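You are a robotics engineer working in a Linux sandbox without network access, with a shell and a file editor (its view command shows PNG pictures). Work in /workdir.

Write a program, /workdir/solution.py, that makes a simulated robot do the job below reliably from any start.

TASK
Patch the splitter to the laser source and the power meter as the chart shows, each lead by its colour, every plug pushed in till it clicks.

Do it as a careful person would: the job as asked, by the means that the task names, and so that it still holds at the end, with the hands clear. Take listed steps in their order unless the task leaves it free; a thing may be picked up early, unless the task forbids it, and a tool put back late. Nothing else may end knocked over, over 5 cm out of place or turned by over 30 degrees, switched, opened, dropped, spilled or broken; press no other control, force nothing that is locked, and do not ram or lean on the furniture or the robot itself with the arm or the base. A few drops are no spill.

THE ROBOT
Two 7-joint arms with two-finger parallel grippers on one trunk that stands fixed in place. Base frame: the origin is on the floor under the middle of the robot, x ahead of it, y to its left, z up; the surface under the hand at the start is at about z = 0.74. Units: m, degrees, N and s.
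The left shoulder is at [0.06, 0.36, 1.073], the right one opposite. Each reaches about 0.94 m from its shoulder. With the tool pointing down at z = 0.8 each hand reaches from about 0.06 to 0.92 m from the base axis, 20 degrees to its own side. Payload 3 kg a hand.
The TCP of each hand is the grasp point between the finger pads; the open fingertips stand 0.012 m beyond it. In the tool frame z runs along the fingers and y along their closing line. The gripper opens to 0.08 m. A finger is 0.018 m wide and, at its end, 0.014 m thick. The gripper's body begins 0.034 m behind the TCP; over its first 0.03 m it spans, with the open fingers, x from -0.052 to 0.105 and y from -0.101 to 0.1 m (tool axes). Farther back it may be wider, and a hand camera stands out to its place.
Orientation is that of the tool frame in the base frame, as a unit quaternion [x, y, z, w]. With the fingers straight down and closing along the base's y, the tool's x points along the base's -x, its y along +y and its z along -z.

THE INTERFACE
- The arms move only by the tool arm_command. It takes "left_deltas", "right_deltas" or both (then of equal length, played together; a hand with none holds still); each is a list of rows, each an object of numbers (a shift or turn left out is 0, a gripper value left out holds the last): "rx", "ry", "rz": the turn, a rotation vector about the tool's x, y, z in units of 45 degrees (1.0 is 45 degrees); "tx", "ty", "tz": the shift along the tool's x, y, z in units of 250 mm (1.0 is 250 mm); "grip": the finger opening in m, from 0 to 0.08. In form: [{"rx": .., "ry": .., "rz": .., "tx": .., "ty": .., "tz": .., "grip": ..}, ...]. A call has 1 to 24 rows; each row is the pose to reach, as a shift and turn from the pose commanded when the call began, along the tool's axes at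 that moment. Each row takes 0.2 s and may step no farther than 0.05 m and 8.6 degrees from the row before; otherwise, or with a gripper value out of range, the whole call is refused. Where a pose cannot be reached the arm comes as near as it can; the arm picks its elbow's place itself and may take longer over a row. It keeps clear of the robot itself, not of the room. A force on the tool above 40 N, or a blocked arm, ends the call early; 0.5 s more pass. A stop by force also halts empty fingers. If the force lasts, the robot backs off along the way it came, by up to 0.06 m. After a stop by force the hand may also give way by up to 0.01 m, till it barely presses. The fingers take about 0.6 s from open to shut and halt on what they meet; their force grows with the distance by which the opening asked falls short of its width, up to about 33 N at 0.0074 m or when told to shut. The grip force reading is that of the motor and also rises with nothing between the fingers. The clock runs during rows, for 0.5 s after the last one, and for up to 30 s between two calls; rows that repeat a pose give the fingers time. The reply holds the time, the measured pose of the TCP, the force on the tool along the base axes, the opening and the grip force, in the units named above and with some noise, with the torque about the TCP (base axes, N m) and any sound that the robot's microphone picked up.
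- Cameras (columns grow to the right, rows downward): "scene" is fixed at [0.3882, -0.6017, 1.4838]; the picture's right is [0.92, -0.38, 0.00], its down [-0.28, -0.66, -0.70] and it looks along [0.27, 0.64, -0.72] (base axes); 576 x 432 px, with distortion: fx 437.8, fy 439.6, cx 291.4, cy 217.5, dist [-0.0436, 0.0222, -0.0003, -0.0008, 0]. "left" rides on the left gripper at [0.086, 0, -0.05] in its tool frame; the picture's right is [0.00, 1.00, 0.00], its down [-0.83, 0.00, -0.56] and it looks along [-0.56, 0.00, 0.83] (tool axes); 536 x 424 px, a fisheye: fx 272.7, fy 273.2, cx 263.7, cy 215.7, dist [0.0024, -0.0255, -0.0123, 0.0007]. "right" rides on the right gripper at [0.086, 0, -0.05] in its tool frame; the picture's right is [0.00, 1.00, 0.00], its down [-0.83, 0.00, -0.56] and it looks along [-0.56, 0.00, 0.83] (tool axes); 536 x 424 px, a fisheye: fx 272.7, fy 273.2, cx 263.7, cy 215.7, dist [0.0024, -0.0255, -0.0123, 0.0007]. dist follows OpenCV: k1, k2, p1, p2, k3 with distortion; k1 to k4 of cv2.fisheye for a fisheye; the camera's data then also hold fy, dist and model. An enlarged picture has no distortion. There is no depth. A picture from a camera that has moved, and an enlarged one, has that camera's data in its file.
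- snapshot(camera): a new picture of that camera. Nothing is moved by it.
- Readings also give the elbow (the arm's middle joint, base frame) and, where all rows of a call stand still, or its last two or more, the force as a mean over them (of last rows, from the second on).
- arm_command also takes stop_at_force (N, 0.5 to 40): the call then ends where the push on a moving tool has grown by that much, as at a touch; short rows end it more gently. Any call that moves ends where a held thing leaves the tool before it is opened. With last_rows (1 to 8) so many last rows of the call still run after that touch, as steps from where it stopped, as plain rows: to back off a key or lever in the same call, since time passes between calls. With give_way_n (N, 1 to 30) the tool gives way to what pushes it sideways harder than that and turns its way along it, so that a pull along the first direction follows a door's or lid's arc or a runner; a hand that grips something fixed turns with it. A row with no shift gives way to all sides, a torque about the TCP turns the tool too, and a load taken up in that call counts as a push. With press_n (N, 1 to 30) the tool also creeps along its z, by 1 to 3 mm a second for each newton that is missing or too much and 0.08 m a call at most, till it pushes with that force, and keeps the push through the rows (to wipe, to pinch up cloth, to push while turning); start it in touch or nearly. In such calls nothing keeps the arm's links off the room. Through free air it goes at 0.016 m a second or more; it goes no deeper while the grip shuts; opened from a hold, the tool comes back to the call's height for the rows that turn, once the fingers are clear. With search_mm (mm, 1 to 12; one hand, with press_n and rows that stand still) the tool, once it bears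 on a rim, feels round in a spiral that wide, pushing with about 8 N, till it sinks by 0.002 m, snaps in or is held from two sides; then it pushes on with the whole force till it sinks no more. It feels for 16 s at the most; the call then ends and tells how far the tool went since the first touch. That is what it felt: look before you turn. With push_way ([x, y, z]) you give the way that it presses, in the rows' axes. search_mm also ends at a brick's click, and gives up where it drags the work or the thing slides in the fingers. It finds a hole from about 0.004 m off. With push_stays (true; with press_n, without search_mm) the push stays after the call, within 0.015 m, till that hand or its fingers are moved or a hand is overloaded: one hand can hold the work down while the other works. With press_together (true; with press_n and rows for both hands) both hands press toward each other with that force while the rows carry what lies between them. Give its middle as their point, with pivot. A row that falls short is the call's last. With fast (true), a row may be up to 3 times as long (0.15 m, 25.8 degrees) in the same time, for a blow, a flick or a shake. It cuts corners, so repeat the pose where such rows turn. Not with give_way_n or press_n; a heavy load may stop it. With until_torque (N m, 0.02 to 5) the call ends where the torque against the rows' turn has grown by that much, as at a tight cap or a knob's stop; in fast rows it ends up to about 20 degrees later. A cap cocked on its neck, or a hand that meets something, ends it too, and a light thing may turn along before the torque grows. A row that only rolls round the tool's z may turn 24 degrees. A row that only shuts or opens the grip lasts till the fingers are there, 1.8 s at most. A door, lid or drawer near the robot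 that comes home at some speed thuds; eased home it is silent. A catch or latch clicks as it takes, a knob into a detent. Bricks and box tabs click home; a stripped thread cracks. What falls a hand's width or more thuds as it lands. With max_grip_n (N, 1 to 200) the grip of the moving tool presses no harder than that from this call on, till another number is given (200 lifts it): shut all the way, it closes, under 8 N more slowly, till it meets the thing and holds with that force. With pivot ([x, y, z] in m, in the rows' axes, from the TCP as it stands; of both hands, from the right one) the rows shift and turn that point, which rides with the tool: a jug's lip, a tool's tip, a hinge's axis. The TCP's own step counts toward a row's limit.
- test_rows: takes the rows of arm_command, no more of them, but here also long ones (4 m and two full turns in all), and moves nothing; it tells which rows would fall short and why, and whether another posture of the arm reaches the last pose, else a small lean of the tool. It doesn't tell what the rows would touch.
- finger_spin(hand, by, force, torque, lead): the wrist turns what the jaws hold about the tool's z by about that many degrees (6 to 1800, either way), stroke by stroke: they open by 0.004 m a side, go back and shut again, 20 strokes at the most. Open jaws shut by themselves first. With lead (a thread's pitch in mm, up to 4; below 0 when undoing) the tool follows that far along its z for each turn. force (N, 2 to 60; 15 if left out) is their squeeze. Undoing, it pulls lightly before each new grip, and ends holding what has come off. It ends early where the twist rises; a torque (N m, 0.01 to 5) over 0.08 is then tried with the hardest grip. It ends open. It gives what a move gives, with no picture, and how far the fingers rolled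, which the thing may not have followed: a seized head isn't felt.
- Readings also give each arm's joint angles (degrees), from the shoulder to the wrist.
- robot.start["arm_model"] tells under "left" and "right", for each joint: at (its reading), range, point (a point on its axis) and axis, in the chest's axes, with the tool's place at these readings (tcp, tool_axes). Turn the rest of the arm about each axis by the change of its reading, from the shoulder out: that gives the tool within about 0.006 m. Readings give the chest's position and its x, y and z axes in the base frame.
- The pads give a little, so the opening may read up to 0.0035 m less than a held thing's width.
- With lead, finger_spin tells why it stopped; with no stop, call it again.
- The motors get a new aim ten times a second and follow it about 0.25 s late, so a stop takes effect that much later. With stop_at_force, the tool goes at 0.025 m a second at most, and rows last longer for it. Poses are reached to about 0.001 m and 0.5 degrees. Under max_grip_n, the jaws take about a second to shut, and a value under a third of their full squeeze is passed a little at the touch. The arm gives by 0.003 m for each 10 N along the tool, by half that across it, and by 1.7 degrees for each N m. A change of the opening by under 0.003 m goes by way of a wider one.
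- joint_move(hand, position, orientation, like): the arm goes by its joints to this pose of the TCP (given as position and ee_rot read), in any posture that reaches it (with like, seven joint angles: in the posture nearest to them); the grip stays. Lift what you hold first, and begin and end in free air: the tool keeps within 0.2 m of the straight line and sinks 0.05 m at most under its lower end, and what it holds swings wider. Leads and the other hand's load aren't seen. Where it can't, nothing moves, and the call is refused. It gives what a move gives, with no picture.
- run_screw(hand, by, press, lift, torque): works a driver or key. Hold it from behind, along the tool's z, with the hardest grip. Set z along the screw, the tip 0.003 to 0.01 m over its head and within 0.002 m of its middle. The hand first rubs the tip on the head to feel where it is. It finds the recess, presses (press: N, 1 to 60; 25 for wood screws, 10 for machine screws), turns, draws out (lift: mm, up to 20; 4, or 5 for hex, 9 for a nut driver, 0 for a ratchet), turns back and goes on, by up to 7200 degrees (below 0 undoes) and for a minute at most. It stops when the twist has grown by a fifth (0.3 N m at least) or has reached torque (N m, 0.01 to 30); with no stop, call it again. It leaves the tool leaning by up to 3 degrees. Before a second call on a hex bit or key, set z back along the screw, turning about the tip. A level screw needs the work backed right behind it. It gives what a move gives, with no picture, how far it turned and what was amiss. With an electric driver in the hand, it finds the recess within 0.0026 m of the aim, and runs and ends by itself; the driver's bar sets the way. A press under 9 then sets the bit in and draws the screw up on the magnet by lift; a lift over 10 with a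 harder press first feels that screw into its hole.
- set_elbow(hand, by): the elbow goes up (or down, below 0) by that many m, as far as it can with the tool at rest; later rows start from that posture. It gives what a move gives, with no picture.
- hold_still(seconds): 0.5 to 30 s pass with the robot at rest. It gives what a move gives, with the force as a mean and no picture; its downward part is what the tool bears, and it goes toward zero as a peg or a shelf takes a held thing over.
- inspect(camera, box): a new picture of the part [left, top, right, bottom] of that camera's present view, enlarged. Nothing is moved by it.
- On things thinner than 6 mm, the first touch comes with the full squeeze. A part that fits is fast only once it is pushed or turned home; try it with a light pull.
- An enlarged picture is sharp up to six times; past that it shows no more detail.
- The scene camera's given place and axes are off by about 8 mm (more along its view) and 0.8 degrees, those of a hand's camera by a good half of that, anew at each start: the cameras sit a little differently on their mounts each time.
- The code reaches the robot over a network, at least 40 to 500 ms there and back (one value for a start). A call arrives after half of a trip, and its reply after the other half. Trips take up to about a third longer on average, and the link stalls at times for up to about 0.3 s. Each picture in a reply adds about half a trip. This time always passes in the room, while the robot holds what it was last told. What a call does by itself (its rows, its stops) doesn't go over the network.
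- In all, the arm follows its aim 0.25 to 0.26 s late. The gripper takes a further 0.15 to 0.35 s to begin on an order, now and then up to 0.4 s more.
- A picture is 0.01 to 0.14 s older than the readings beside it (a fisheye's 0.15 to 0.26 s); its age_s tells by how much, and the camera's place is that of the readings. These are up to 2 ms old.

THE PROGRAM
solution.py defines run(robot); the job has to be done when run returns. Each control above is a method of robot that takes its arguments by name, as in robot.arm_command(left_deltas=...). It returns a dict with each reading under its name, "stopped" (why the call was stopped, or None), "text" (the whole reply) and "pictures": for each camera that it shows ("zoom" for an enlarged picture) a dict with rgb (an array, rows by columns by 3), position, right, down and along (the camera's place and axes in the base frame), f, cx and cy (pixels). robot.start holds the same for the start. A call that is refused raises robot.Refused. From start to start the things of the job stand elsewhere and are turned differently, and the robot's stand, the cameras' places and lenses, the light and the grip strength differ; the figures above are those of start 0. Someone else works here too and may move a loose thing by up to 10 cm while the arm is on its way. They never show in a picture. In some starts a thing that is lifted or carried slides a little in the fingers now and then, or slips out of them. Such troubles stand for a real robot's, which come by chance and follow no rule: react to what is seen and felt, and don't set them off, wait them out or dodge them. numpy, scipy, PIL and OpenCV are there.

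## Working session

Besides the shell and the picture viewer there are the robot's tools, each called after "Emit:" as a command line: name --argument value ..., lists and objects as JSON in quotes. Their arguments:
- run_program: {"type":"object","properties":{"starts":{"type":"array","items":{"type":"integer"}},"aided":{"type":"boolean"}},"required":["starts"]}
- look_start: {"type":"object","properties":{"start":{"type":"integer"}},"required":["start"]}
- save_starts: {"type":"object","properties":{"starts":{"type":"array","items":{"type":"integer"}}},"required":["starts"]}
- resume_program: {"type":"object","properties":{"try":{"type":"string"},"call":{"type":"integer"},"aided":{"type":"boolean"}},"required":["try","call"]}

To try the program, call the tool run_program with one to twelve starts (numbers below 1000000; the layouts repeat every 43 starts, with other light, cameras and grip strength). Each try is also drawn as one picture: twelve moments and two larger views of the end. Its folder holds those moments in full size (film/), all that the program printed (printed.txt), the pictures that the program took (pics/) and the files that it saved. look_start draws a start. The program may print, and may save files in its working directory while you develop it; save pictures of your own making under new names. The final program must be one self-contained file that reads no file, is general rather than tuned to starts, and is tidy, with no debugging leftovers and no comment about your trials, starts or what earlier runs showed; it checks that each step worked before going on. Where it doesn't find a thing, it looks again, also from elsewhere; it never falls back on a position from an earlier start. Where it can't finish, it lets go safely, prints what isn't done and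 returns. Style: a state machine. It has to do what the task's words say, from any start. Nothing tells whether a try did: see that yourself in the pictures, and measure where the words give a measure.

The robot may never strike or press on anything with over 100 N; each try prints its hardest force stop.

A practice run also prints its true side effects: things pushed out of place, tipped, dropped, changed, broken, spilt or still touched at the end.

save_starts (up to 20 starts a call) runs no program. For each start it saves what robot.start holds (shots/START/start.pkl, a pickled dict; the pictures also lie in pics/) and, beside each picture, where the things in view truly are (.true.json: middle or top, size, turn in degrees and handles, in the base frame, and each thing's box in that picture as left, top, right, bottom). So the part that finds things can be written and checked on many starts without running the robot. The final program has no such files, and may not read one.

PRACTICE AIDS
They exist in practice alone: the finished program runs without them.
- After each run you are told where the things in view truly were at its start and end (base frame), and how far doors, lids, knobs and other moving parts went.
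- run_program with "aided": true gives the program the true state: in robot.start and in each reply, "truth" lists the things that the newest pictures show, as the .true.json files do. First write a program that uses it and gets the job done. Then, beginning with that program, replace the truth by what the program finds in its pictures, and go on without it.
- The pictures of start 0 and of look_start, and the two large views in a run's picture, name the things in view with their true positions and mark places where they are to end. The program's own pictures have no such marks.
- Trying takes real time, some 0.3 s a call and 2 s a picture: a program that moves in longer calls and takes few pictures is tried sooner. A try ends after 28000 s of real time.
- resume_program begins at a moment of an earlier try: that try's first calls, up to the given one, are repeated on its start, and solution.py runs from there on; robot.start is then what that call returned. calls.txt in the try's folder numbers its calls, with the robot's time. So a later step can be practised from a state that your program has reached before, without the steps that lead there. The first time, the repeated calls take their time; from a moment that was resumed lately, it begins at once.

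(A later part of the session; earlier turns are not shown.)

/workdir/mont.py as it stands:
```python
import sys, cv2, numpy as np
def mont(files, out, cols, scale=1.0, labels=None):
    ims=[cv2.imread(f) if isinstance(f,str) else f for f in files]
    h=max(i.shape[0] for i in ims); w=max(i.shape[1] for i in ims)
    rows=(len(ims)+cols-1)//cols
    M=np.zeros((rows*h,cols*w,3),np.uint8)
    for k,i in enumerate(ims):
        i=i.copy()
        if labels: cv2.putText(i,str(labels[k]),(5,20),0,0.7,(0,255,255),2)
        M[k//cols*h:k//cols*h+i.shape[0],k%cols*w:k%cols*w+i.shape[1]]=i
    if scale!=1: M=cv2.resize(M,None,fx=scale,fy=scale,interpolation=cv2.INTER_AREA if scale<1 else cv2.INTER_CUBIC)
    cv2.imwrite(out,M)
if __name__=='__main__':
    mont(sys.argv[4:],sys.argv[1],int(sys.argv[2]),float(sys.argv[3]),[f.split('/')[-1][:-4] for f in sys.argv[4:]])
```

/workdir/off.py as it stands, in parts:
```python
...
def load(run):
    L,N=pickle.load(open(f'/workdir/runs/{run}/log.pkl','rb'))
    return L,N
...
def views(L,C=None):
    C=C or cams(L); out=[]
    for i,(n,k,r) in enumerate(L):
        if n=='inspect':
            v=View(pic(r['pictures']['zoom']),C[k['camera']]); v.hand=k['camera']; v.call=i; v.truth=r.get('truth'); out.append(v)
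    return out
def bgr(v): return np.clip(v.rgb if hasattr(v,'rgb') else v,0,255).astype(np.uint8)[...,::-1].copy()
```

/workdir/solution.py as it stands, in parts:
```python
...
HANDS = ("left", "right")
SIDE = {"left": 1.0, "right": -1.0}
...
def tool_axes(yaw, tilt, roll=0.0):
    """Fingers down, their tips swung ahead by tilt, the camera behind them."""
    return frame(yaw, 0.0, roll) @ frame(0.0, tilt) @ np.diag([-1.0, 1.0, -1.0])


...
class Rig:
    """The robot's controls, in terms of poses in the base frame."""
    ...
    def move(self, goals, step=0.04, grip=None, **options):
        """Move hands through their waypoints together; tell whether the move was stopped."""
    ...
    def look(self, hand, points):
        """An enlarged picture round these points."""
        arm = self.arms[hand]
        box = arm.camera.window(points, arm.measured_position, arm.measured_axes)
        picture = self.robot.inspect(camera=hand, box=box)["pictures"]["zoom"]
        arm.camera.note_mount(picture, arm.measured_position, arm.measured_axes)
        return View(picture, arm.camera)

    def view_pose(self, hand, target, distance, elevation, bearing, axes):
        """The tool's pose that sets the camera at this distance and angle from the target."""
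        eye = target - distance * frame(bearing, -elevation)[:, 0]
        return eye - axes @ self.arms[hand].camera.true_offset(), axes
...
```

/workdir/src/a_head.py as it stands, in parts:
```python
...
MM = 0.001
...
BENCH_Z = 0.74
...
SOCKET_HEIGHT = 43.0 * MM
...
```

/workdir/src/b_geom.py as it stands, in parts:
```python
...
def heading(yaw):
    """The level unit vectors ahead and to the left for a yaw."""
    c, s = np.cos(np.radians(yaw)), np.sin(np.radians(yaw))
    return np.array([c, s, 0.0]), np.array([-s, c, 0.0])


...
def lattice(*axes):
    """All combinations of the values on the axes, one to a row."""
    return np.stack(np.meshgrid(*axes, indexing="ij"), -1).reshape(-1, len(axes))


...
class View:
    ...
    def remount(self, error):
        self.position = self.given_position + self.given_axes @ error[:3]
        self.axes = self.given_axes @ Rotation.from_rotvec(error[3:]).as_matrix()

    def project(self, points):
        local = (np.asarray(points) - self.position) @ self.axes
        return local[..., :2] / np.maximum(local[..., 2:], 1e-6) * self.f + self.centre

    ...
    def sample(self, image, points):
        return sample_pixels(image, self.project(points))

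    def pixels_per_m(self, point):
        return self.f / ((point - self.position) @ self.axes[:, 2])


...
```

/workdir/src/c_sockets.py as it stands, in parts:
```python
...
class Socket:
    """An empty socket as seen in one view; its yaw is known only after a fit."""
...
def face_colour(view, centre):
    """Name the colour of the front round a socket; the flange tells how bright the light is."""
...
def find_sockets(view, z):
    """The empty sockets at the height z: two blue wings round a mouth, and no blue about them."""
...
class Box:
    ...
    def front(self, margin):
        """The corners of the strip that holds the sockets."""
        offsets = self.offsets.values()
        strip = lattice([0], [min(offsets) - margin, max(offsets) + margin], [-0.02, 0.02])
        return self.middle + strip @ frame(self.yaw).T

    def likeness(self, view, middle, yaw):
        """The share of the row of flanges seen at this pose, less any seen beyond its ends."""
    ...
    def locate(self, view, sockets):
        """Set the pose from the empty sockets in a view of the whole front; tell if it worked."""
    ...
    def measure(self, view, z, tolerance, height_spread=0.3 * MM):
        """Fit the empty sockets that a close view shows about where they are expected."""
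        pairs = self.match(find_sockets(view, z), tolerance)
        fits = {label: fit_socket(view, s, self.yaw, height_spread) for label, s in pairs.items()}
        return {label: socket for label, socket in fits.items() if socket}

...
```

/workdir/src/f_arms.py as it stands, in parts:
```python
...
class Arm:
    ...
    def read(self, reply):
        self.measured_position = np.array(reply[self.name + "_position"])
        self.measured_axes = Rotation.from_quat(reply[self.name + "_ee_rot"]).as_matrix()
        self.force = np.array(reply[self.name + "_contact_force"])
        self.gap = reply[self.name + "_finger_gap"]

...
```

```bash
cd /workdir && ls && cat src/a_head.py src/b_geom.py
```

```text
ba0.py
dev.py
e1.py
e2.py
e3.py
e4.py
e5.py
e6.py
geo.py
mont.py
off.py
pics
runs
shots
solution.py
src
start0
stats.py
t1.py
t2.py
tmp
xlib.py
"""Patch a splitter to a laser source and a power meter as the wall chart shows.

The hand cameras are calibrated on the sockets and the chart is read. Then, plug by plug, a
state machine surveys the bench, picks a plug, lines it up with its socket by sight and pushes
it in till it clicks. Units are m, degrees and N, in the robot's base frame.
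"""
import itertools
from dataclasses import dataclass, field

import cv2
import numpy as np
from scipy.optimize import least_squares, linear_sum_assignment
from scipy.spatial.transform import Rotation

MM = 0.001
UP = np.array([0.0, 0.0, 1.0])
HANDS = ("left", "right")
SIDE = {"left": 1.0, "right": -1.0}
BENCH_Z = 0.74

# A socket is a blue flange round a square mouth (half sizes), at a fixed height over the bench.
SOCKET_HEIGHT = 43.0 * MM
MOUTH = (5.8 * MM, 5.0 * MM)
FLANGE = (11.9 * MM, 6.9 * MM)
# How far behind the mouth the flange's outline is seen, by (axis, way): sides, bottom and top.
FLANGE_DEPTH = {(1, -1): 1.2 * MM, (1, 1): 1.2 * MM, (2, -1): 0.3 * MM, (2, 1): 1.6 * MM}


# --------------------------------------------------------------------------- geometry

def heading(yaw):
    """The level unit vectors ahead and to the left for a yaw."""
    c, s = np.cos(np.radians(yaw)), np.sin(np.radians(yaw))
    return np.array([c, s, 0.0]), np.array([-s, c, 0.0])


def frame(yaw, pitch=0.0, roll=0.0):
    """The axes ahead, left and up as columns; a positive pitch raises the nose."""
    return Rotation.from_euler("ZYX", [yaw, -pitch, roll], degrees=True).as_matrix()


def tool_axes(yaw, tilt, roll=0.0):
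    """Fingers down, their tips swung ahead by tilt, the camera behind them."""
    return frame(yaw, 0.0, roll) @ frame(0.0, tilt) @ np.diag([-1.0, 1.0, -1.0])


def wrap(angle):
    return (angle + 180.0) % 360.0 - 180.0


def lattice(*axes):
    """All combinations of the values on the axes, one to a row."""
    return np.stack(np.meshgrid(*axes, indexing="ij"), -1).reshape(-1, len(axes))


# --------------------------------------------------------------------------- pictures

class View:
    """An enlarged picture of a hand camera: its colours and its corrected pinhole model."""

    def __init__(self, picture, camera):
        self.camera = camera
        self.given_position = np.array(picture["position"], float)
        axes = np.array([picture["right"], picture["down"], picture["along"]], float).T
        self.given_axes = Rotation.from_matrix(axes).as_matrix()
        self.f = picture["f"]
        self.centre = np.array([picture["cx"], picture["cy"]])
        self.rgb = white_balanced(picture["rgb"], camera.gain)
        self.blue = blueness(self.rgb)
        self.size = np.array(self.rgb.shape[1::-1])
        self.remount(camera.error)

    def remount(self, error):
        self.position = self.given_position + self.given_axes @ error[:3]
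        self.axes = self.given_axes @ Rotation.from_rotvec(error[3:]).as_matrix()

    def project(self, points):
        local = (np.asarray(points) - self.position) @ self.axes
        return local[..., :2] / np.maximum(local[..., 2:], 1e-6) * self.f + self.centre

    def shows(self, points, margin=2):
        pixels = self.project(points)
        return np.all((pixels >= margin) & (pixels <= self.size - 1 - margin), axis=-1)

    def rays(self, pixels):
        flat = (np.asarray(pixels, float) - self.centre) / self.f
        return np.concatenate([flat, np.ones_like(flat[..., :1])], -1) @ self.axes.T

    def at_height(self, pixels, z):
        rays = self.rays(pixels)
        return self.position + rays * (z - self.position[2]) / np.minimum(rays[..., 2:], -1e-6)

    def sample(self, image, points):
        return sample_pixels(image, self.project(points))

    def pixels_per_m(self, point):
        return self.f / ((point - self.position) @ self.axes[:, 2])


def sample_pixels(image, pixels):
    """Bilinear values of the image at an array of pixels; 0 outside it."""
    flat = np.clip(pixels.reshape(-1, 2), -9, 9999).astype(np.float32)
    rows = np.zeros((-(-len(flat) // 1024) * 1024, 2), np.float32)
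    rows[:len(flat)] = flat
    values = cv2.remap(image, rows.reshape(-1, 1024, 2), None, cv2.INTER_LINEAR)
    values = values.reshape((-1,) + image.shape[2:])[:len(flat)]
    return values.reshape(pixels.shape[:-1] + image.shape[2:])


def grey_gain(rgb, gain, tolerance):
    """The channel gains that make the nearly grey parts of a picture grey."""
    pixels = cv2.blur(rgb.astype(np.float32), (5, 5))[::4, ::4].reshape(-1, 3)
    pixels = pixels[(pixels.min(1) > 35) & (pixels.max(1) < 245)]
    for _ in range(2):
        balanced = pixels * gain
        grey = pixels[np.ptp(balanced, axis=1) < tolerance * balanced.max(1)]
        if len(grey) > 300:
            gain = np.median(grey.mean(1, keepdims=True) / grey, axis=0)
    return gain


def white_balanced(rgb, gain):
    return (rgb * grey_gain(rgb, gain, 0.12)).astype(np.float32)


def ramp(value, low, high):
    return np.clip((value - low) / (high - low), 0.0, 1.0)


def find_edges(view, image, points, tangents, outwards, reach):
    """Search across the model's edges for the steepest fall of the image.

    Gives the pixels found, the edges' normals in the picture and the height of each fall.
    """
    pixels = view.project(points)
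    along = view.project(points + tangents * MM) - pixels
    normals = along[:, ::-1] * [1, -1] / np.linalg.norm(along, axis=1, keepdims=True)
    outer = view.project(points + outwards * MM) - pixels
    normals *= np.where(np.sum(normals * outer, 1, keepdims=True) < 0, -1, 1)
    steps = np.arange(-reach - 3, reach + 3.01, 0.5)
    profiles = sample_pixels(image, pixels[:, None] + normals[:, None] * steps[:, None])
    profiles = cv2.GaussianBlur(profiles, (9, 1), 1.6, borderType=cv2.BORDER_REPLICATE)
    falls = profiles[:, :-4] - profiles[:, 4:]
    best = np.argmax(falls[:, 3:-3], 1) + 3
    rows = np.arange(len(points))
    before, peak, after = (falls[rows, best + k] for k in (-1, 0, 1))
    shift = np.clip(0.5 * (after - before) / np.maximum(2 * peak - before - after, 1e-6), -1, 1)
    found = pixels + normals * (steps[best + 2] + 0.5 * shift)[:, None]
    return found, normals, peak * view.shows(points, 4)


def fit_edges(view, edges_of, start, spread, reaches, least_fall):
    """Fit a model's parameters to the edges in a view.

    edges_of(parameters) lists (image, points, tangents, outward normals). The parameters are
    drawn toward start, with the given spread. Gives them, and for each entry of the list the
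    share of its points that lie on an edge.
    """
    values = np.array(start, float)
    for reach in reaches:
        seen = [find_edges(view, *edges, reach) for edges in edges_of(values)]
        found, normals, falls = (np.concatenate(part) for part in zip(*seen))
        clear = falls > least_fall

        def misses(trial):
            points = np.concatenate([edges[1] for edges in edges_of(trial)])
            return np.sum((view.project(points) - found) * normals, 1)

        for width in (reach, reach / 2, 0.7, 0.7):
            miss = misses(values)
            slopes = np.array([(misses(values + step) - miss) / 0.01
                               for step in np.diag(spread) * 0.01]).T
            weighted = slopes.T * (clear / (1 + (miss / width) ** 2))
            values -= spread * np.linalg.solve(weighted @ slopes + np.eye(len(values)),
                                               weighted @ miss + (values - start) / spread)
    good = clear & (np.abs(misses(values)) < 1.5)
    parts = np.split(good, np.cumsum([len(entry[0]) for entry in seen])[:-1])
    return values, [part.mean() if len(part) else 0.0 for part in parts]
```

```bash
cd /workdir && cat src/c_sockets.py src/f_arms.py dev.py off.py
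```

```text
# --------------------------------------------------------------------------- sockets and boxes

@dataclass
class Socket:
    """An empty socket as seen in one view; its yaw is known only after a fit."""
    centre: np.ndarray
    face: str
    yaw: float = None


def blueness(rgb):
    """0 for grey, teal and the warm colours, 1 for the blue of flanges and plugs."""
    rgb = cv2.GaussianBlur(rgb, (0, 0), 0.7)
    return ramp((rgb[..., 2] - rgb[..., :2].max(-1)) / (rgb[..., 2] + 25), 0.12, 0.42)


def face_colour(view, centre):
    """Name the colour of the front round a socket; the flange tells how bright the light is."""
    face, flange = (
        np.median(view.sample(view.rgb, centre + MM * spots), axis=0)
        for spots in (lattice([1.5], [-19, -17, 17, 19], [-3, 0, 3]), lattice([0], [-9, 9], [-2, 0, 2])))
    if face[1] - face[0] > 0.3 * face[1] + 3:
        return "teal"
    return "white" if face.mean() > 0.5 * flange[2] else "black"


def find_sockets(view, z):
    """The empty sockets at the height z: two blue wings round a mouth, and no blue about them."""
    stride = int(np.clip(view.f / 400, 1, 4))
    columns, rows = (np.arange(0, size, stride) for size in view.size)
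    points = view.at_height(lattice(rows, columns)[:, ::-1], z).reshape(len(rows), -1, 3)
    near = np.linalg.norm(points - view.position, axis=-1) < 0.7

    def blue_at(left, up):
        return view.sample(view.blue, points + np.array([0, left, up]) * MM)

    wings = [(blue_at(y, -2.5) + blue_at(y, 2.5)) / 2 for y in (-8.8, 8.8)]
    mouth = (blue_at(-2.5, 0) + blue_at(2.5, 0)) / 2
    about = np.mean([blue_at(*spot) for spot in ((-17, 0), (17, 0), (-9, 13), (9, 13),
                                                 (-9, -13), (9, -13))], axis=0)
    score = (np.minimum(*wings) - 0.6 * mouth - 1.5 * about) * near
    count, labels = cv2.connectedComponents((score > 0.25).astype(np.uint8))
    sockets = []
    for label in range(1, count):
        weights = score[labels == label] - 0.25
        if weights.max() > 0.12:
            centre = np.average(points[labels == label], axis=0, weights=weights)
            sockets.append(Socket(centre, face_colour(view, centre)))
    return sockets


def socket_outline(size, inside):
    """Points, tangents and blue-to-plain normals along the mouth's or the flange's edges."""
    points, tangents, outwards = [], [], []
    for across, way in itertools.product((1, 2), (-1, 1)):
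        tangent, outward = np.eye(3)[3 - across], np.eye(3)[across] * way
        middle = outward * size[across - 1]
        middle[0] = 0.0 if inside else FLANGE_DEPTH[across, way]
        for share in np.linspace(-0.75, 0.75, 12):
            points.append(middle + tangent * share * size[2 - across])
            tangents.append(tangent)
            outwards.append(-outward if inside else outward)
    return np.array(points), np.array(tangents), np.array(outwards)


def fit_socket(view, socket, yaw, height_spread=0.3 * MM):
    """Refine a socket on the edges of its mouth and flange in a close view; None if they aren't there."""
    image = view.rgb[..., 2] - view.rgb[..., 1]
    outlines = (socket_outline(MOUTH, True), socket_outline(FLANGE, False))

    def edges_of(values):
        axes = frame(values[3]).T
        return [(image, values[:3] + p @ axes, t @ axes, o @ axes) for p, t, o in outlines]

    scale = view.pixels_per_m(socket.centre) * MM
    spread = np.array([20 * MM, 20 * MM, height_spread, 10.0])
    reaches = (max(3, 2.5 * scale), max(2, scale), 2)
    values, shares = fit_edges(view, edges_of, [*socket.centre, yaw], spread, reaches, 4)
    if shares[0] < 0.6 or shares[1] < 0.5:
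        return None
    return Socket(values[:3], socket.face, values[3])


@dataclass
class Box:
    """An instrument: its front's colour, its size, and its sockets' places left of the middle."""
    name: str
    face: str
    width: float
    height: float
    offsets: dict
    depth: float = 0.13
    middle: np.ndarray = None
    yaw: float = 0.0

    def socket(self, label):
        return self.middle + heading(self.yaw)[1] * self.offsets[label]

    def front(self, margin):
        """The corners of the strip that holds the sockets."""
        offsets = self.offsets.values()
        strip = lattice([0], [min(offsets) - margin, max(offsets) + margin], [-0.02, 0.02])
        return self.middle + strip @ frame(self.yaw).T

    def likeness(self, view, middle, yaw):
        """The share of the row of flanges seen at this pose, less any seen beyond its ends."""
        offsets = np.array(list(self.offsets.values()))
        ends = np.array([offsets.min() - 0.04, offsets.max() + 0.04])
        row, beyond = (
            view.sample(view.blue, middle + lattice([0], (at[:, None] + [-9 * MM, 9 * MM]).ravel(),
                                                    [2 * MM]) @ frame(yaw).T)
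            for at in (offsets, ends))
        return (np.minimum(row, 0.7).sum() - np.minimum(beyond, 0.7).sum()) / 0.7 / len(row)

    def locate(self, view, sockets):
        """Set the pose from the empty sockets in a view of the whole front; tell if it worked."""
        trials = []
        for socket, offset in itertools.product(sockets, self.offsets.values()):
            for yaw in np.arange(-30, 31, 1.5) if socket.face == self.face else ():
                middle = socket.centre - heading(yaw)[1] * offset
                trials.append((self.likeness(view, middle, yaw), middle, yaw))
        best = max((trial[0] for trial in trials), default=0.0)
        if best < max(0.7, 1 - 0.85 / len(self.offsets)):
            return False
        middle = next(trial[1] for trial in trials if trial[0] == best)
        good = [t for t in trials if t[0] > best - 0.03 and np.linalg.norm(t[1] - middle) < 0.02]
        self.middle = np.mean([trial[1] for trial in good], axis=0)
        if len(self.offsets) > 1:
            self.yaw = np.mean([trial[2] for trial in good])
        self.adjust(self.match(sockets, 15 * MM))
        return True

    def match(self, sockets, tolerance):
        """The sockets that lie where this box has one, by label."""
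        pairs = {}
        for label in self.offsets:
            own = [(np.linalg.norm(s.centre - self.socket(label)), s) for s in sockets if s.face == self.face]
            distance, socket = min(own, key=lambda pair: pair[0], default=(np.inf, None))
            if distance < tolerance:
                pairs[label] = socket
        return pairs

    def measure(self, view, z, tolerance, height_spread=0.3 * MM):
        """Fit the empty sockets that a close view shows about where they are expected."""
        pairs = self.match(find_sockets(view, z), tolerance)
        fits = {label: fit_socket(view, s, self.yaw, height_spread) for label, s in pairs.items()}
        return {label: socket for label, socket in fits.items() if socket}

    def adjust(self, pairs):
        """Refine the pose on sockets of known label."""
        if not pairs:
            return
        offsets = np.array([self.offsets[label] for label in pairs])
        centres = np.array([socket.centre for socket in pairs.values()])
        if len(pairs) > 1:
            left = (offsets - offsets.mean()) @ centres
            self.yaw = np.degrees(np.arctan2(-left[0], left[1]))
        elif next(iter(pairs.values())).yaw is not None:
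            self.yaw = next(iter(pairs.values())).yaw
        self.middle = centres.mean(0) - heading(self.yaw)[1] * offsets.mean()


def make_boxes():
    return {
        "source": Box("source", "black", 0.13, 0.104, {"OUT": 0.0}),
        "splitter": Box("splitter", "white", 0.24, 0.079,
                        {"IN": 0.09, "1": 0.03, "2": -0.01, "3": -0.05, "4": -0.09}),
        "meter": Box("meter", "teal", 0.22, 0.104, {"A": 0.06, "B": 0.02, "C": -0.02, "D": -0.06}),
    }


# --------------------------------------------------------------------------- arms and cameras

class Trouble(Exception):
    """A step did not work; the text says why."""


class Camera:
    """A hand camera: its given mount on the tool, the error of that, and its lens."""

    def __init__(self, picture):
        self.lens = picture
        self.gain = grey_gain(picture["rgb"], grey_gain(picture["rgb"], np.ones(3), 0.4), 0.15)
        self.error = np.zeros(6)
        self.offsets, self.turns = [], []

    def note_mount(self, picture, position, axes):
        """Average the given mount over the pictures: the joints' play differs between them."""
        given = np.array([picture["right"], picture["down"], picture["along"]]).T
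        self.offsets.append(axes.T @ (picture["position"] - position))
        self.turns.append(axes.T @ given)
        self.offset = np.mean(self.offsets, axis=0)
        self.axes = Rotation.from_matrix(self.turns).mean().as_matrix()

    def true_offset(self):
        return self.offset + self.axes @ self.error[:3]

    def tool_pose(self, view):
        """Where the tool was when the view was taken."""
        axes = view.given_axes @ self.axes.T
        return view.given_position - axes @ self.offset, axes

    def window(self, points, position, axes):
        """The part of the fisheye picture that holds these points."""
        local = ((np.asarray(points) - position) @ axes - self.true_offset()) @ self.axes
        radius = np.maximum(np.hypot(local[:, 0], local[:, 1]), 1e-9)
        angle = np.minimum(np.arctan2(radius, local[:, 2]), 1.1)
        bent = angle * np.polyval([*self.lens["dist"][::-1], 1.0], angle ** 2)
        pixels = local[:, :2] * (bent / radius)[:, None] * self.lens["f"]
        pixels += [self.lens["cx"], self.lens["cy"]]
        size = np.array(self.lens["rgb"].shape[1::-1])
        middle = np.clip((pixels.min(0) + pixels.max(0)) / 2, 40, size - 40)
        low = np.maximum(np.minimum(pixels.min(0), middle - 36), 0)
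        high = np.minimum(np.maximum(pixels.max(0), middle + 36), size - 1)
        return [int(v) for v in (*low, *high)]


class Arm:
    """What is known of one arm: its commanded pose, its last readings and its camera."""

    def __init__(self, name, start):
        self.name = name
        self.read(start)
        self.position, self.axes = self.measured_position, self.measured_axes
        self.camera = Camera(start["pictures"][name])
        self.camera.note_mount(start["pictures"][name], self.position, self.axes)

    def read(self, reply):
        self.measured_position = np.array(reply[self.name + "_position"])
        self.measured_axes = Rotation.from_quat(reply[self.name + "_ee_rot"]).as_matrix()
        self.force = np.array(reply[self.name + "_contact_force"])
        self.gap = reply[self.name + "_finger_gap"]

    def path(self, waypoints, step):
        """Poses no more than a row apart, from the commanded pose through the waypoints."""
        poses, (position, axes) = [], (self.position, self.axes)
        for goal, goal_axes in waypoints:
            turn = Rotation.from_matrix(axes.T @ goal_axes).as_rotvec()
            count = max(np.linalg.norm(goal - position) / step,
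                        np.degrees(np.linalg.norm(turn)) / np.clip(step * 250, 3, 8), 1)
            for share in np.linspace(0, 1, int(np.ceil(count - 1e-6)) + 1)[1:]:
                poses.append((position + share * (goal - position),
                              axes @ Rotation.from_rotvec(share * turn).as_matrix()))
            poses.append(poses[-1])
            position, axes = poses[-1]
        return poses

    def row(self, position, axes):
        shift = self.axes.T @ (position - self.position) / 0.25
        turn = Rotation.from_matrix(self.axes.T @ axes).as_rotvec(degrees=True) / 45
        return dict(zip(("tx", "ty", "tz", "rx", "ry", "rz"), map(float, (*shift, *turn))))

    def arrived(self, pose, stopped):
        """Follow the commanded pose: it is the goal, or about the measured pose if that is far off."""
        slip = Rotation.from_matrix(pose[1].T @ self.measured_axes).as_rotvec()
        loaded = np.linalg.norm(self.force) > 2.5
        lost = stopped or (np.linalg.norm(self.measured_position - pose[0]) > 3 * MM and not loaded)
        share = 1.0 if lost else 0.0 if loaded else 0.25
        self.position = pose[0] + share * (self.measured_position - pose[0])
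        self.axes = pose[1] @ Rotation.from_rotvec(share * slip).as_matrix()


class Rig:
    """The robot's controls, in terms of poses in the base frame."""

    def __init__(self, robot):
        self.robot = robot
        self.arms = {name: Arm(name, robot.start) for name in HANDS}
        self.clicks = 0

    def take(self, reply):
        for arm in self.arms.values():
            arm.read(reply)
        self.clicks += any(word in str(reply.get("heard")) for word in ("snap", "click"))
        return reply

    def move(self, goals, step=0.04, grip=None, **options):
        """Move hands through their waypoints together; tell whether the move was stopped."""
        paths = {name: self.arms[name].path(waypoints, step) for name, waypoints in goals.items()}
        length = max(map(len, paths.values()))
        for first in range(0, length, 24):
            poses = {name: (path + path[-1:] * length)[first:min(first + 24, length)]
                     for name, path in paths.items()}
            rows = {name + "_deltas": [self.arms[name].row(*pose) for pose in part]
                    for name, part in poses.items()}
            for name, opening in (grip or {}).items():
                rows[name + "_deltas"][0]["grip"] = opening
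            stopped = bool(self.take(self.robot.arm_command(**rows, **options))["stopped"])
            for name, part in poses.items():
                self.arms[name].arrived(part[-1], stopped)
            if stopped:
                return True
        return False

    def set_fingers(self, hand, opening):
        self.take(self.robot.arm_command(**{hand + "_deltas": [{"grip": opening}]}))

    def look(self, hand, points):
        """An enlarged picture round these points."""
        arm = self.arms[hand]
        box = arm.camera.window(points, arm.measured_position, arm.measured_axes)
        picture = self.robot.inspect(camera=hand, box=box)["pictures"]["zoom"]
        arm.camera.note_mount(picture, arm.measured_position, arm.measured_axes)
        return View(picture, arm.camera)

    def view_pose(self, hand, target, distance, elevation, bearing, axes):
        """The tool's pose that sets the camera at this distance and angle from the target."""
        eye = target - distance * frame(bearing, -elevation)[:, 0]
        return eye - axes @ self.arms[hand].camera.true_offset(), axes


# ---- development wrapper (not part of the final file)
import pickle as _pk, time as _tm, traceback as _tb
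class _Log:
    def __init__(s,robot):
        s._r=robot; s.Refused=robot.Refused; s.log=[]; s.n=0; s.start=robot.start; s.log.append(('start',{},s.pack(robot.start))); s.truth=robot.start.get('truth'); s.t=0; s.notes=[]
    def pack(s,r):
        r2=dict(r); r2['pictures']={}
        for c,p in r.get('pictures',{}).items():
            q=dict(p); q['rgb']=cv2.imencode('.png',np.ascontiguousarray(p['rgb']))[1].tobytes(); r2['pictures'][c]=q
        return r2
    def __getattr__(s,name):
        f=getattr(s._r,name)
        def call(**k):
            r=f(**k); s.log.append((name,k,s.pack(r))); s.t=r.get('time_s',s.t)
            if r.get('truth'): s.truth=r['truth']
            return r
        return call
_run=run
def run(robot):
    global _L
    _L=_Log(robot); t=_tm.time(); c=_tm.process_time()
    try: _run(_L)
    except BaseException: _tb.print_exc(); print(_tb.format_exc())
    finally:
        _pk.dump((_L.log,_L.notes),open('log.pkl','wb')); print(f'real {_tm.time()-t:.0f} cpu {_tm.process_time()-c:.0f} calls {len(_L.log)-1}')
import glob, pickle, time, types, sys
for _f in sorted(glob.glob('/workdir/src/*.py')): exec(compile(open(_f).read(),_f,'exec'))
from mont import mont
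np.set_printoptions(suppress=True,linewidth=200)
def load(run):
    L,N=pickle.load(open(f'/workdir/runs/{run}/log.pkl','rb'))
    return L,N
def pic(p):
    q=dict(p); q['rgb']=cv2.imdecode(np.frombuffer(p['rgb'],np.uint8),1); return q
def cams(L): return {h:Camera(pic(L[0][2]['pictures'][h])) for h in HANDS}
def views(L,C=None):
    C=C or cams(L); out=[]
    for i,(n,k,r) in enumerate(L):
        if n=='inspect':
            v=View(pic(r['pictures']['zoom']),C[k['camera']]); v.hand=k['camera']; v.call=i; v.truth=r.get('truth'); out.append(v)
    return out
def bgr(v): return np.clip(v.rgb if hasattr(v,'rgb') else v,0,255).astype(np.uint8)[...,::-1].copy()
```

```bash
cd /workdir && cat e6.py t2.py mont.py; ls tmp | head -50; ls runs; nproc
```

```text
def run(robot):
    rig=Rig(robot); boxes=make_boxes(); z=BENCH_Z+SOCKET_HEIGHT
    rig.move({h:[(np.array([0.56,0.17*SIDE[h]-0.03,0.98]),tool_axes(0,20))] for h in HANDS})
    for h in HANDS:
        y=0.2*SIDE[h]-0.03
        v=rig.look(h,lattice([0.74,0.82],[y-0.24,y+0.24],[z]))
        S=find_sockets(v,z,6*MM)
        for b in boxes.values():
            ok=b.locate(v,S) if b.middle is None or (h=='right' and b.name=='meter') else None
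            print(h,len(S),b.name,ok,None if b.middle is None else (b.middle*1000).round(1),round(b.yaw,1))
    tg={'left':(boxes['splitter'].socket('IN')+boxes['splitter'].socket('1'))/2,'right':boxes['meter'].middle}
    for yaw,tilt,roll,dist,el,az in [(0,20,0,0.22,28,0),(-40,10,0,0.2,38,-20),(0,10,22,0.21,38,0),(40,10,0,0.2,38,20),(0,30,-22,0.24,26,0),(0,0,0,0.2,45,0)]:
        rig.move({h:[rig.view_pose(h,tg[h],dist,el,az,tool_axes(yaw,tilt,roll))] for h in HANDS})
        for h in HANDS: rig.look(h,tg[h]+lattice([0],[-0.085,0.085],[-0.02,0.02]))
        print([(np.round((a.measured_position-a.position)*1000,1)) for a in rig.arms.values()])
    for k,ys in enumerate(((0.27,-0.13),(0.05,-0.36))):
        rig.move({h:[(np.array([0.70,y,0.95]),tool_axes(0,0))] for h,y in zip(HANDS,ys)})
        for h,y in zip(HANDS,ys): rig.look(h,lattice([0.53,0.80],[y-0.15,y+0.15],[BENCH_Z]))
    y=boxes['splitter'].middle[1]
    rig.move({'left':[(np.array([0.6,y+0.03,0.98]),tool_axes(0,55))],'right':[(np.array([0.55,-0.4,0.98]),tool_axes(0,20))]})
    rig.look('left',lattice([0.98],[y-0.3,y+0.25],[0.85,1.15]))
exec(open('src/a_head.py').read()+open('src/b_geom.py').read()+open('src/c_sockets.py').read())
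import pickle, time, types
np.set_printoptions(suppress=True,linewidth=200)
L=pickle.load(open('runs/005_start0/log.pkl','rb'))
V={'left':[],'right':[]}
for n,k,r in L:
    if n=='inspect': V[k['camera']].append(View(r['pictures']['zoom'],types.SimpleNamespace(gain=np.ones(3),error=np.zeros(6))))
B=make_boxes()
G=[]
for h,box,y0 in (('left',B['splitter'],0.097),('right',B['meter'],-0.157)):
    views=V[h][:7]+V[h][7:8]*(h=='left'); offs=np.array(list(box.offsets.values()))
    err=np.zeros(6); z=0.783; sp=10*MM
    for it in range(2):
        obs=[]
        for v in views:
            v.remount(err)
            for s in find_sockets(v,z,sp):
                j=np.argmin(abs(offs+y0-s.centre[1])); obs.append((v,offs[j],v.project(s.centre),s))
        def res(x):
            o=[]
            for v,off,px,s in obs:
                v.remount(x[:6]); X=x[6:9]+heading(x[9])[1]*off
                o+=list((v.project(X)-px)/v.pixels_per_m(X)*1000)
            return np.array(o)
        s=least_squares(res,np.r_[err,0.775,y0,0.783,0],x_scale='jac')
        cov=np.linalg.pinv(s.jac.T@s.jac)*np.mean(s.fun**2); err=s.x[:6]; z=s.x[8]
        print(h,len(obs),'rms',np.sqrt(np.mean(s.fun**2)).round(3),(err[:3]*1000).round(2),np.degrees(err[3:]).round(2),(s.x[6:9]*1000).round(2),s.x[9].round(2),'sd',(np.sqrt(np.diag(cov))*1000).round(2)[:9])
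    res(s.x)
    for v,off,px,so in obs:
        X=s.x[6:9]+heading(s.x[9])[1]*off; eye=(v.position-X)@frame(s.x[9])
        G.append((v,X,s.x[9],so))
        print('   ',round(off*1000),((so.centre-X)*1000).round(2),round(so.yaw-s.x[9],1),'az',np.degrees(np.arctan2(eye[1],-eye[0])).round(),'el',np.degrees(np.arctan2(eye[2],np.hypot(*eye[:2]))).round(),so.face) if h=='left' else None
# edge offsets
rows={}
for v,X,yaw,so in G:
    A=frame(yaw); X=v.position+(so.centre-v.position)*np.linalg.norm(X-v.position)/np.linalg.norm(so.centre-v.position); eye=(v.position-X)@A
    for nm,size,sign in (('m',MOUTH,-1),('f',FLANGE,1)):
        for ac,way in itertools.product((1,2),(-1,1)):
            t,o=np.eye(3)[3-ac],np.eye(3)[ac]*way
            P=X+(o*size[ac-1]+np.linspace(-.7,.7,12)[:,None]*t*size[2-ac])@A.T
            f,n,fall=find_edges(v,blueness(v),P,np.tile(A@t,(12,1)),np.tile(A@o*sign,(12,1)),5)
            r=v.rays(f); H=v.position+r*(((X-v.position)@A[:,0])/(r@A[:,0]))[:,None]
            rows.setdefault((nm,ac,way),[]).append(((eye@o)/-eye[0],np.median((H-X)@A@o)*1000))
for k,r in rows.items():
    r=np.array(r); A=np.c_[np.ones(len(r)),np.maximum(r[:,0],0),np.minimum(r[:,0],0)]
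    c=np.linalg.lstsq(A,r[:,1],rcond=None)[0]; print(k,c.round(2),np.std(A@c-r[:,1]).round(2))
import sys, cv2, numpy as np
def mont(files, out, cols, scale=1.0, labels=None):
    ims=[cv2.imread(f) if isinstance(f,str) else f for f in files]
    h=max(i.shape[0] for i in ims); w=max(i.shape[1] for i in ims)
    rows=(len(ims)+cols-1)//cols
    M=np.zeros((rows*h,cols*w,3),np.uint8)
    for k,i in enumerate(ims):
        i=i.copy()
        if labels: cv2.putText(i,str(labels[k]),(5,20),0,0.7,(0,255,255),2)
        M[k//cols*h:k//cols*h+i.shape[0],k%cols*w:k%cols*w+i.shape[1]]=i
    if scale!=1: M=cv2.resize(M,None,fx=scale,fy=scale,interpolation=cv2.INTER_AREA if scale<1 else cv2.INTER_CUBIC)
    cv2.imwrite(out,M)
if __name__=='__main__':
    mont(sys.argv[4:],sys.argv[1],int(sys.argv[2]),float(sys.argv[3]),[f.split('/')[-1][:-4] for f in sys.argv[4:]])
a.png
b.png
002_start1
004_start0
005_start0
006_start0
007_start0
008_start0
009_start1
009_start10
009_start15
009_start21
009_start26
009_start29
009_start3
009_start37
009_start39
009_start4
009_start5
009_start8
2
```

```bash
cd /workdir && cat > t3.py <<'E'
from off import *
ims=[]
for s in (1,5,15,26):
    L,N=load(f'009_start{s}')
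    for v in views(L)[:2]:
        S=find_sockets(v,0.783)
        im=bgr(v)
        for so in S:
            p=v.project(so.centre); cv2.circle(im,(int(p[0]),int(p[1])),3,{'black':(0,0,255),'white':(0,255,0),'teal':(255,255,0)}[so.face],1)
        ims.append(im[150:400])
mont(ims,'tmp/a.png',2)
E
python t3.py
```

```text
(no output)
```

View /workdir/tmp/a.png

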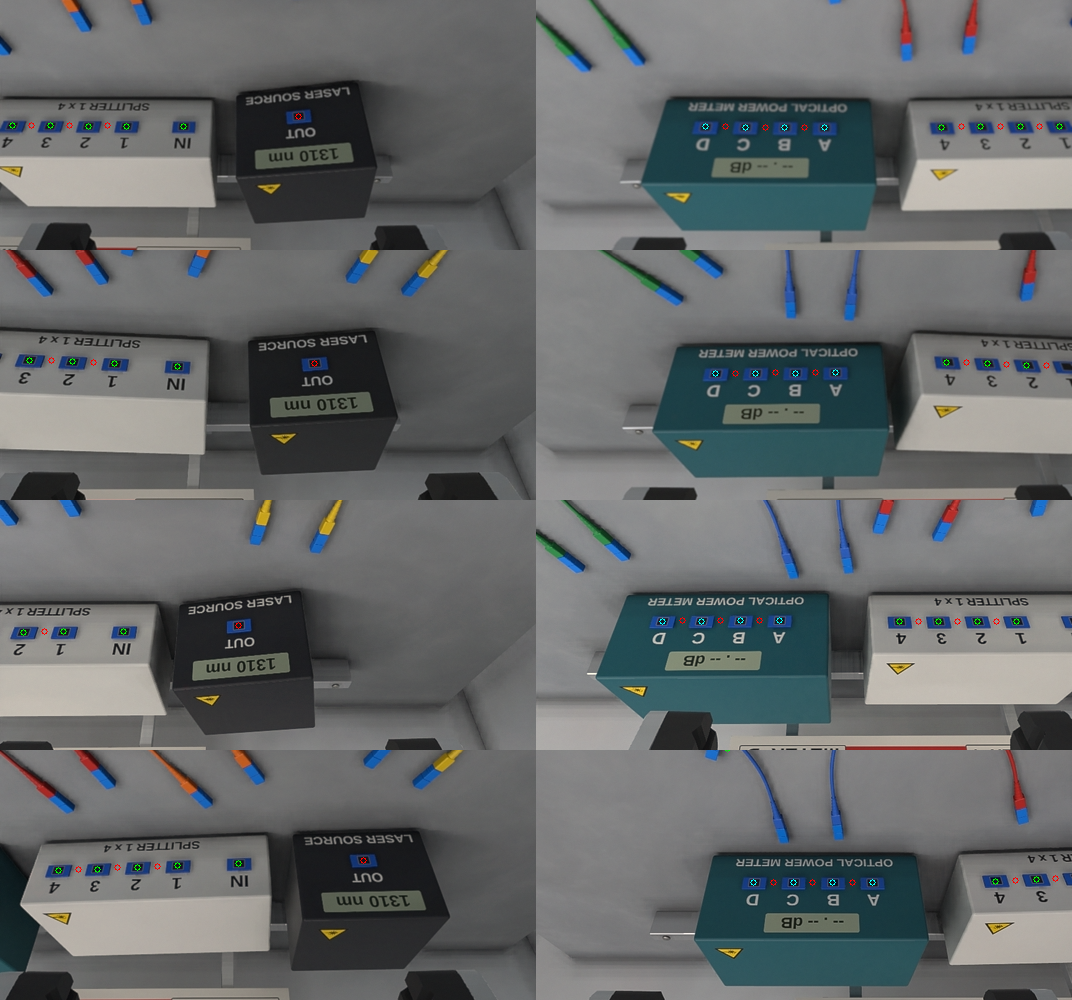

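```bash
cd /workdir && python - <<'E'
s=open('src/c_sockets.py').read()
a=s.index('def face_colour'); b=s.index('def find_sockets')
s=s[:a]+'''def face_colour(view, centre):
    """Name the colour of the front round a socket; None if this is a gap between two flanges."""
    face, flange, mouth = (
        np.median(view.sample(view.rgb, centre + MM * spots), axis=0)
        for spots in (lattice([1.5], [-19, -16, -13, 13, 16, 19], [-10, 0, 10]),
                      lattice([0], [-9, 9], [-2, 0, 2]), lattice([0], [-2, 0, 2], [0, 2])))
    if face[1] - face[0] > 0.3 * face[1] + 3:
        name = "teal"
    else:
        name = "white" if face.mean() > 0.5 * flange[2] else "black"
    return name if name == "black" or mouth[1] < 0.7 * face[1] else None


'''+s[b:]
s=s.replace('''            sockets.append(Socket(centre, face_colour(view, centre)))
    return sockets''','''            sockets.append(Socket(centre, face_colour(view, centre)))
    return [socket for socket in sockets if socket.face]''')
s=s.replace('''def make_boxes():''','''def fit_mount(camera, views, box):
    """Fit the camera's mounting error, with the box's pose, to its sockets in several views.

    Gives the root mean square of the misses, infinite if too few views show the sockets.
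    """
    spread = np.array([10 * MM] * 3 + [0.02] * 3)
    for height_spread in (10 * MM, 0.3 * MM):
        sightings = []
        for view in views:
            view.remount(camera.error)
            if box.locate(view, find_sockets(view, camera.socket_z)):
                fits = box.measure(view, camera.socket_z, 8 * MM, height_spread)
                sightings += [(view, box.offsets[label], view.project(socket.centre))
                              for label, socket in fits.items()]
        if len({id(sighting[0]) for sighting in sightings}) < len(views) - 1:
            return np.inf

        def misses(values):
            parts = [0.1 * values[:6] / spread]
            for seen, offset, pixel in sightings:
                seen.remount(values[:6])
                centre = values[6:9] + heading(values[9])[1] * offset
                parts.append((seen.project(centre) - pixel) / seen.pixels_per_m(centre) / MM)
            return np.concatenate(parts)

        fit = least_squares(misses, [*camera.error, *box.middle, box.yaw], x_scale="jac",
                            loss="soft_l1", f_scale=0.3)
        camera.error, camera.socket_z = fit.x[:6], fit.x[8]
        box.middle, box.yaw = fit.x[6:9], fit.x[9]
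    return np.sqrt(np.mean(fit.fun[6:] ** 2)) * MM


def make_boxes():''')
open('src/c_sockets.py','w').write(s)
s=open('src/f_arms.py').read()
s=s.replace("        self.error = np.zeros(6)\n","        self.error = np.zeros(6)\n        self.socket_z = BENCH_Z + SOCKET_HEIGHT\n")
open('src/f_arms.py','w').write(s)
s=open('dev.py').read()
s=s.replace("_tb.print_exc(); print(_tb.format_exc())","print(_tb.format_exc()[-1200:])")
open('dev.py','w').write(s)
E
cat > t3.py <<'E'
from off import *
for s in (1,3,4,5,8,10,15,21,26,29,37,39):
    L,N=load(f'009_start{s}')
    o=''
    for v in views(L)[:2]:
        S=find_sockets(v,0.783)
        o+=' | '+''.join(x.face[0] for x in S)
        for b in make_boxes().values():
            if b.locate(v,S): o+=f' {b.name[:3]}({b.middle[0]*1000:.0f},{b.middle[1]*1000:.0f},{b.yaw:.0f}; {b.likeness(v,b.middle,b.yaw):.2f})'
    print(s,o)
E
python t3.py
```

```text
1  | bwwwww sou(777,202,0; 1.00) spl(795,1,-1; 0.83) | wwwttttw met(796,-274,-1; 1.00)
3  | wwwwb sou(781,215,0; 1.00) spl(751,11,1; 0.87) | wwwtttt met(771,-265,-2; 1.00)
4  | bwwww sou(783,207,0; 1.00) spl(801,-5,-0; 0.90) | ttttwwww met(783,-269,5; 1.00)
5  | wwwbw sou(770,216,0; 1.00) | wwwtttt met(788,-264,1; 1.00)
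8  | wwwwwb sou(785,316,0; 1.00) spl(774,96,3; 1.00) | ttttwb met(767,-158,-4; 1.00)
10  | bwwww sou(778,206,0; 1.00) spl(793,-7,1; 0.90) | ttttwwww met(768,-245,-10; 1.00)
15  | bwww sou(792,144,0; 1.00) | ttwttwww spl(786,-51,0; 0.90) met(784,-317,0; 1.00)
21  | bwwwww sou(776,202,0; 1.00) spl(787,0,-0; 0.75) | ttttwww met(777,-263,-1; 1.00)
26  | bwwwww sou(766,263,0; 1.00) spl(778,54,4; 1.00) | wwtttt met(804,-225,0; 1.00)
29  | bwwwww sou(780,205,0; 1.00) spl(797,-2,-1; 0.90) | ttttwwww met(796,-264,-1; 1.00)
37  | wwbwww sou(810,262,0; 1.00) spl(814,38,1; 0.74) | ttttww met(790,-227,2; 1.00)
39  | bwwww sou(768,201,0; 1.00) spl(783,-9,0; 0.87) | ttttwwww met(775,-253,-2; 0.88)
```

```bash
cd /workdir && cat > e6.py <<'E'


def run(robot):
    rig=Rig(robot); boxes=make_boxes(); z=BENCH_Z+SOCKET_HEIGHT
    rig.move({h:[(np.array([0.56,y,0.98]),tool_axes(0,20))] for h,y in zip(HANDS,(0.12,-0.22))})
    for h,y,name in (('left',0.24,'source'),('left',0.02,'splitter'),('right',-0.24,'meter')):
        v=rig.look(h,lattice([0.74,0.82],[y-0.2,y+0.2],[z]))
        assert boxes[name].locate(v,find_sockets(v,z))
    own={'left':boxes['splitter'],'right':boxes['meter']}; V={h:[] for h in HANDS}
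    for yaw,tilt,roll,dist,el,az in [(0,20,0,0.22,28,0),(-40,10,0,0.21,38,-20),(0,10,22,0.22,38,0),(40,10,0,0.21,38,20),(0,30,-22,0.25,26,0),(0,0,0,0.21,45,0)]:
        rig.move({h:[rig.view_pose(h,own[h].middle+[0,0.03*SIDE[h],0],dist,el,az,tool_axes(yaw,tilt,roll))] for h in HANDS})
        for h in HANDS: V[h].append(rig.look(h,own[h].front(0.04)))
    for h in HANDS:
        c=rig.arms[h].camera; r=fit_mount(c,V[h],own[h]); print(h,round(r*1000,3),(c.error[:3]*1000).round(1),np.degrees(c.error[3:]).round(2),round(c.socket_z*1000,2))
    for k,ys in enumerate(((0.27,-0.13),(0.05,-0.36))):
        rig.move({h:[(np.array([0.62,y,0.97]),tool_axes(0,0))] for h,y in zip(HANDS,ys)})
        for h,y in zip(HANDS,ys): rig.look(h,lattice([0.52,0.80],[y-0.16,y+0.16],[BENCH_Z]))
    y=boxes['splitter'].middle[1]
    rig.move({'left':[(np.array([0.6,y+0.03,0.98]),tool_axes(0,55))],'right':[(np.array([0.55,-0.4,0.98]),tool_axes(0,20))]})
    rig.look('left',lattice([0.98],[y-0.3,y+0.25],[0.85,1.15]))
E
cat src/*.py e6.py dev.py > solution.py
```

```text
(no output)
```

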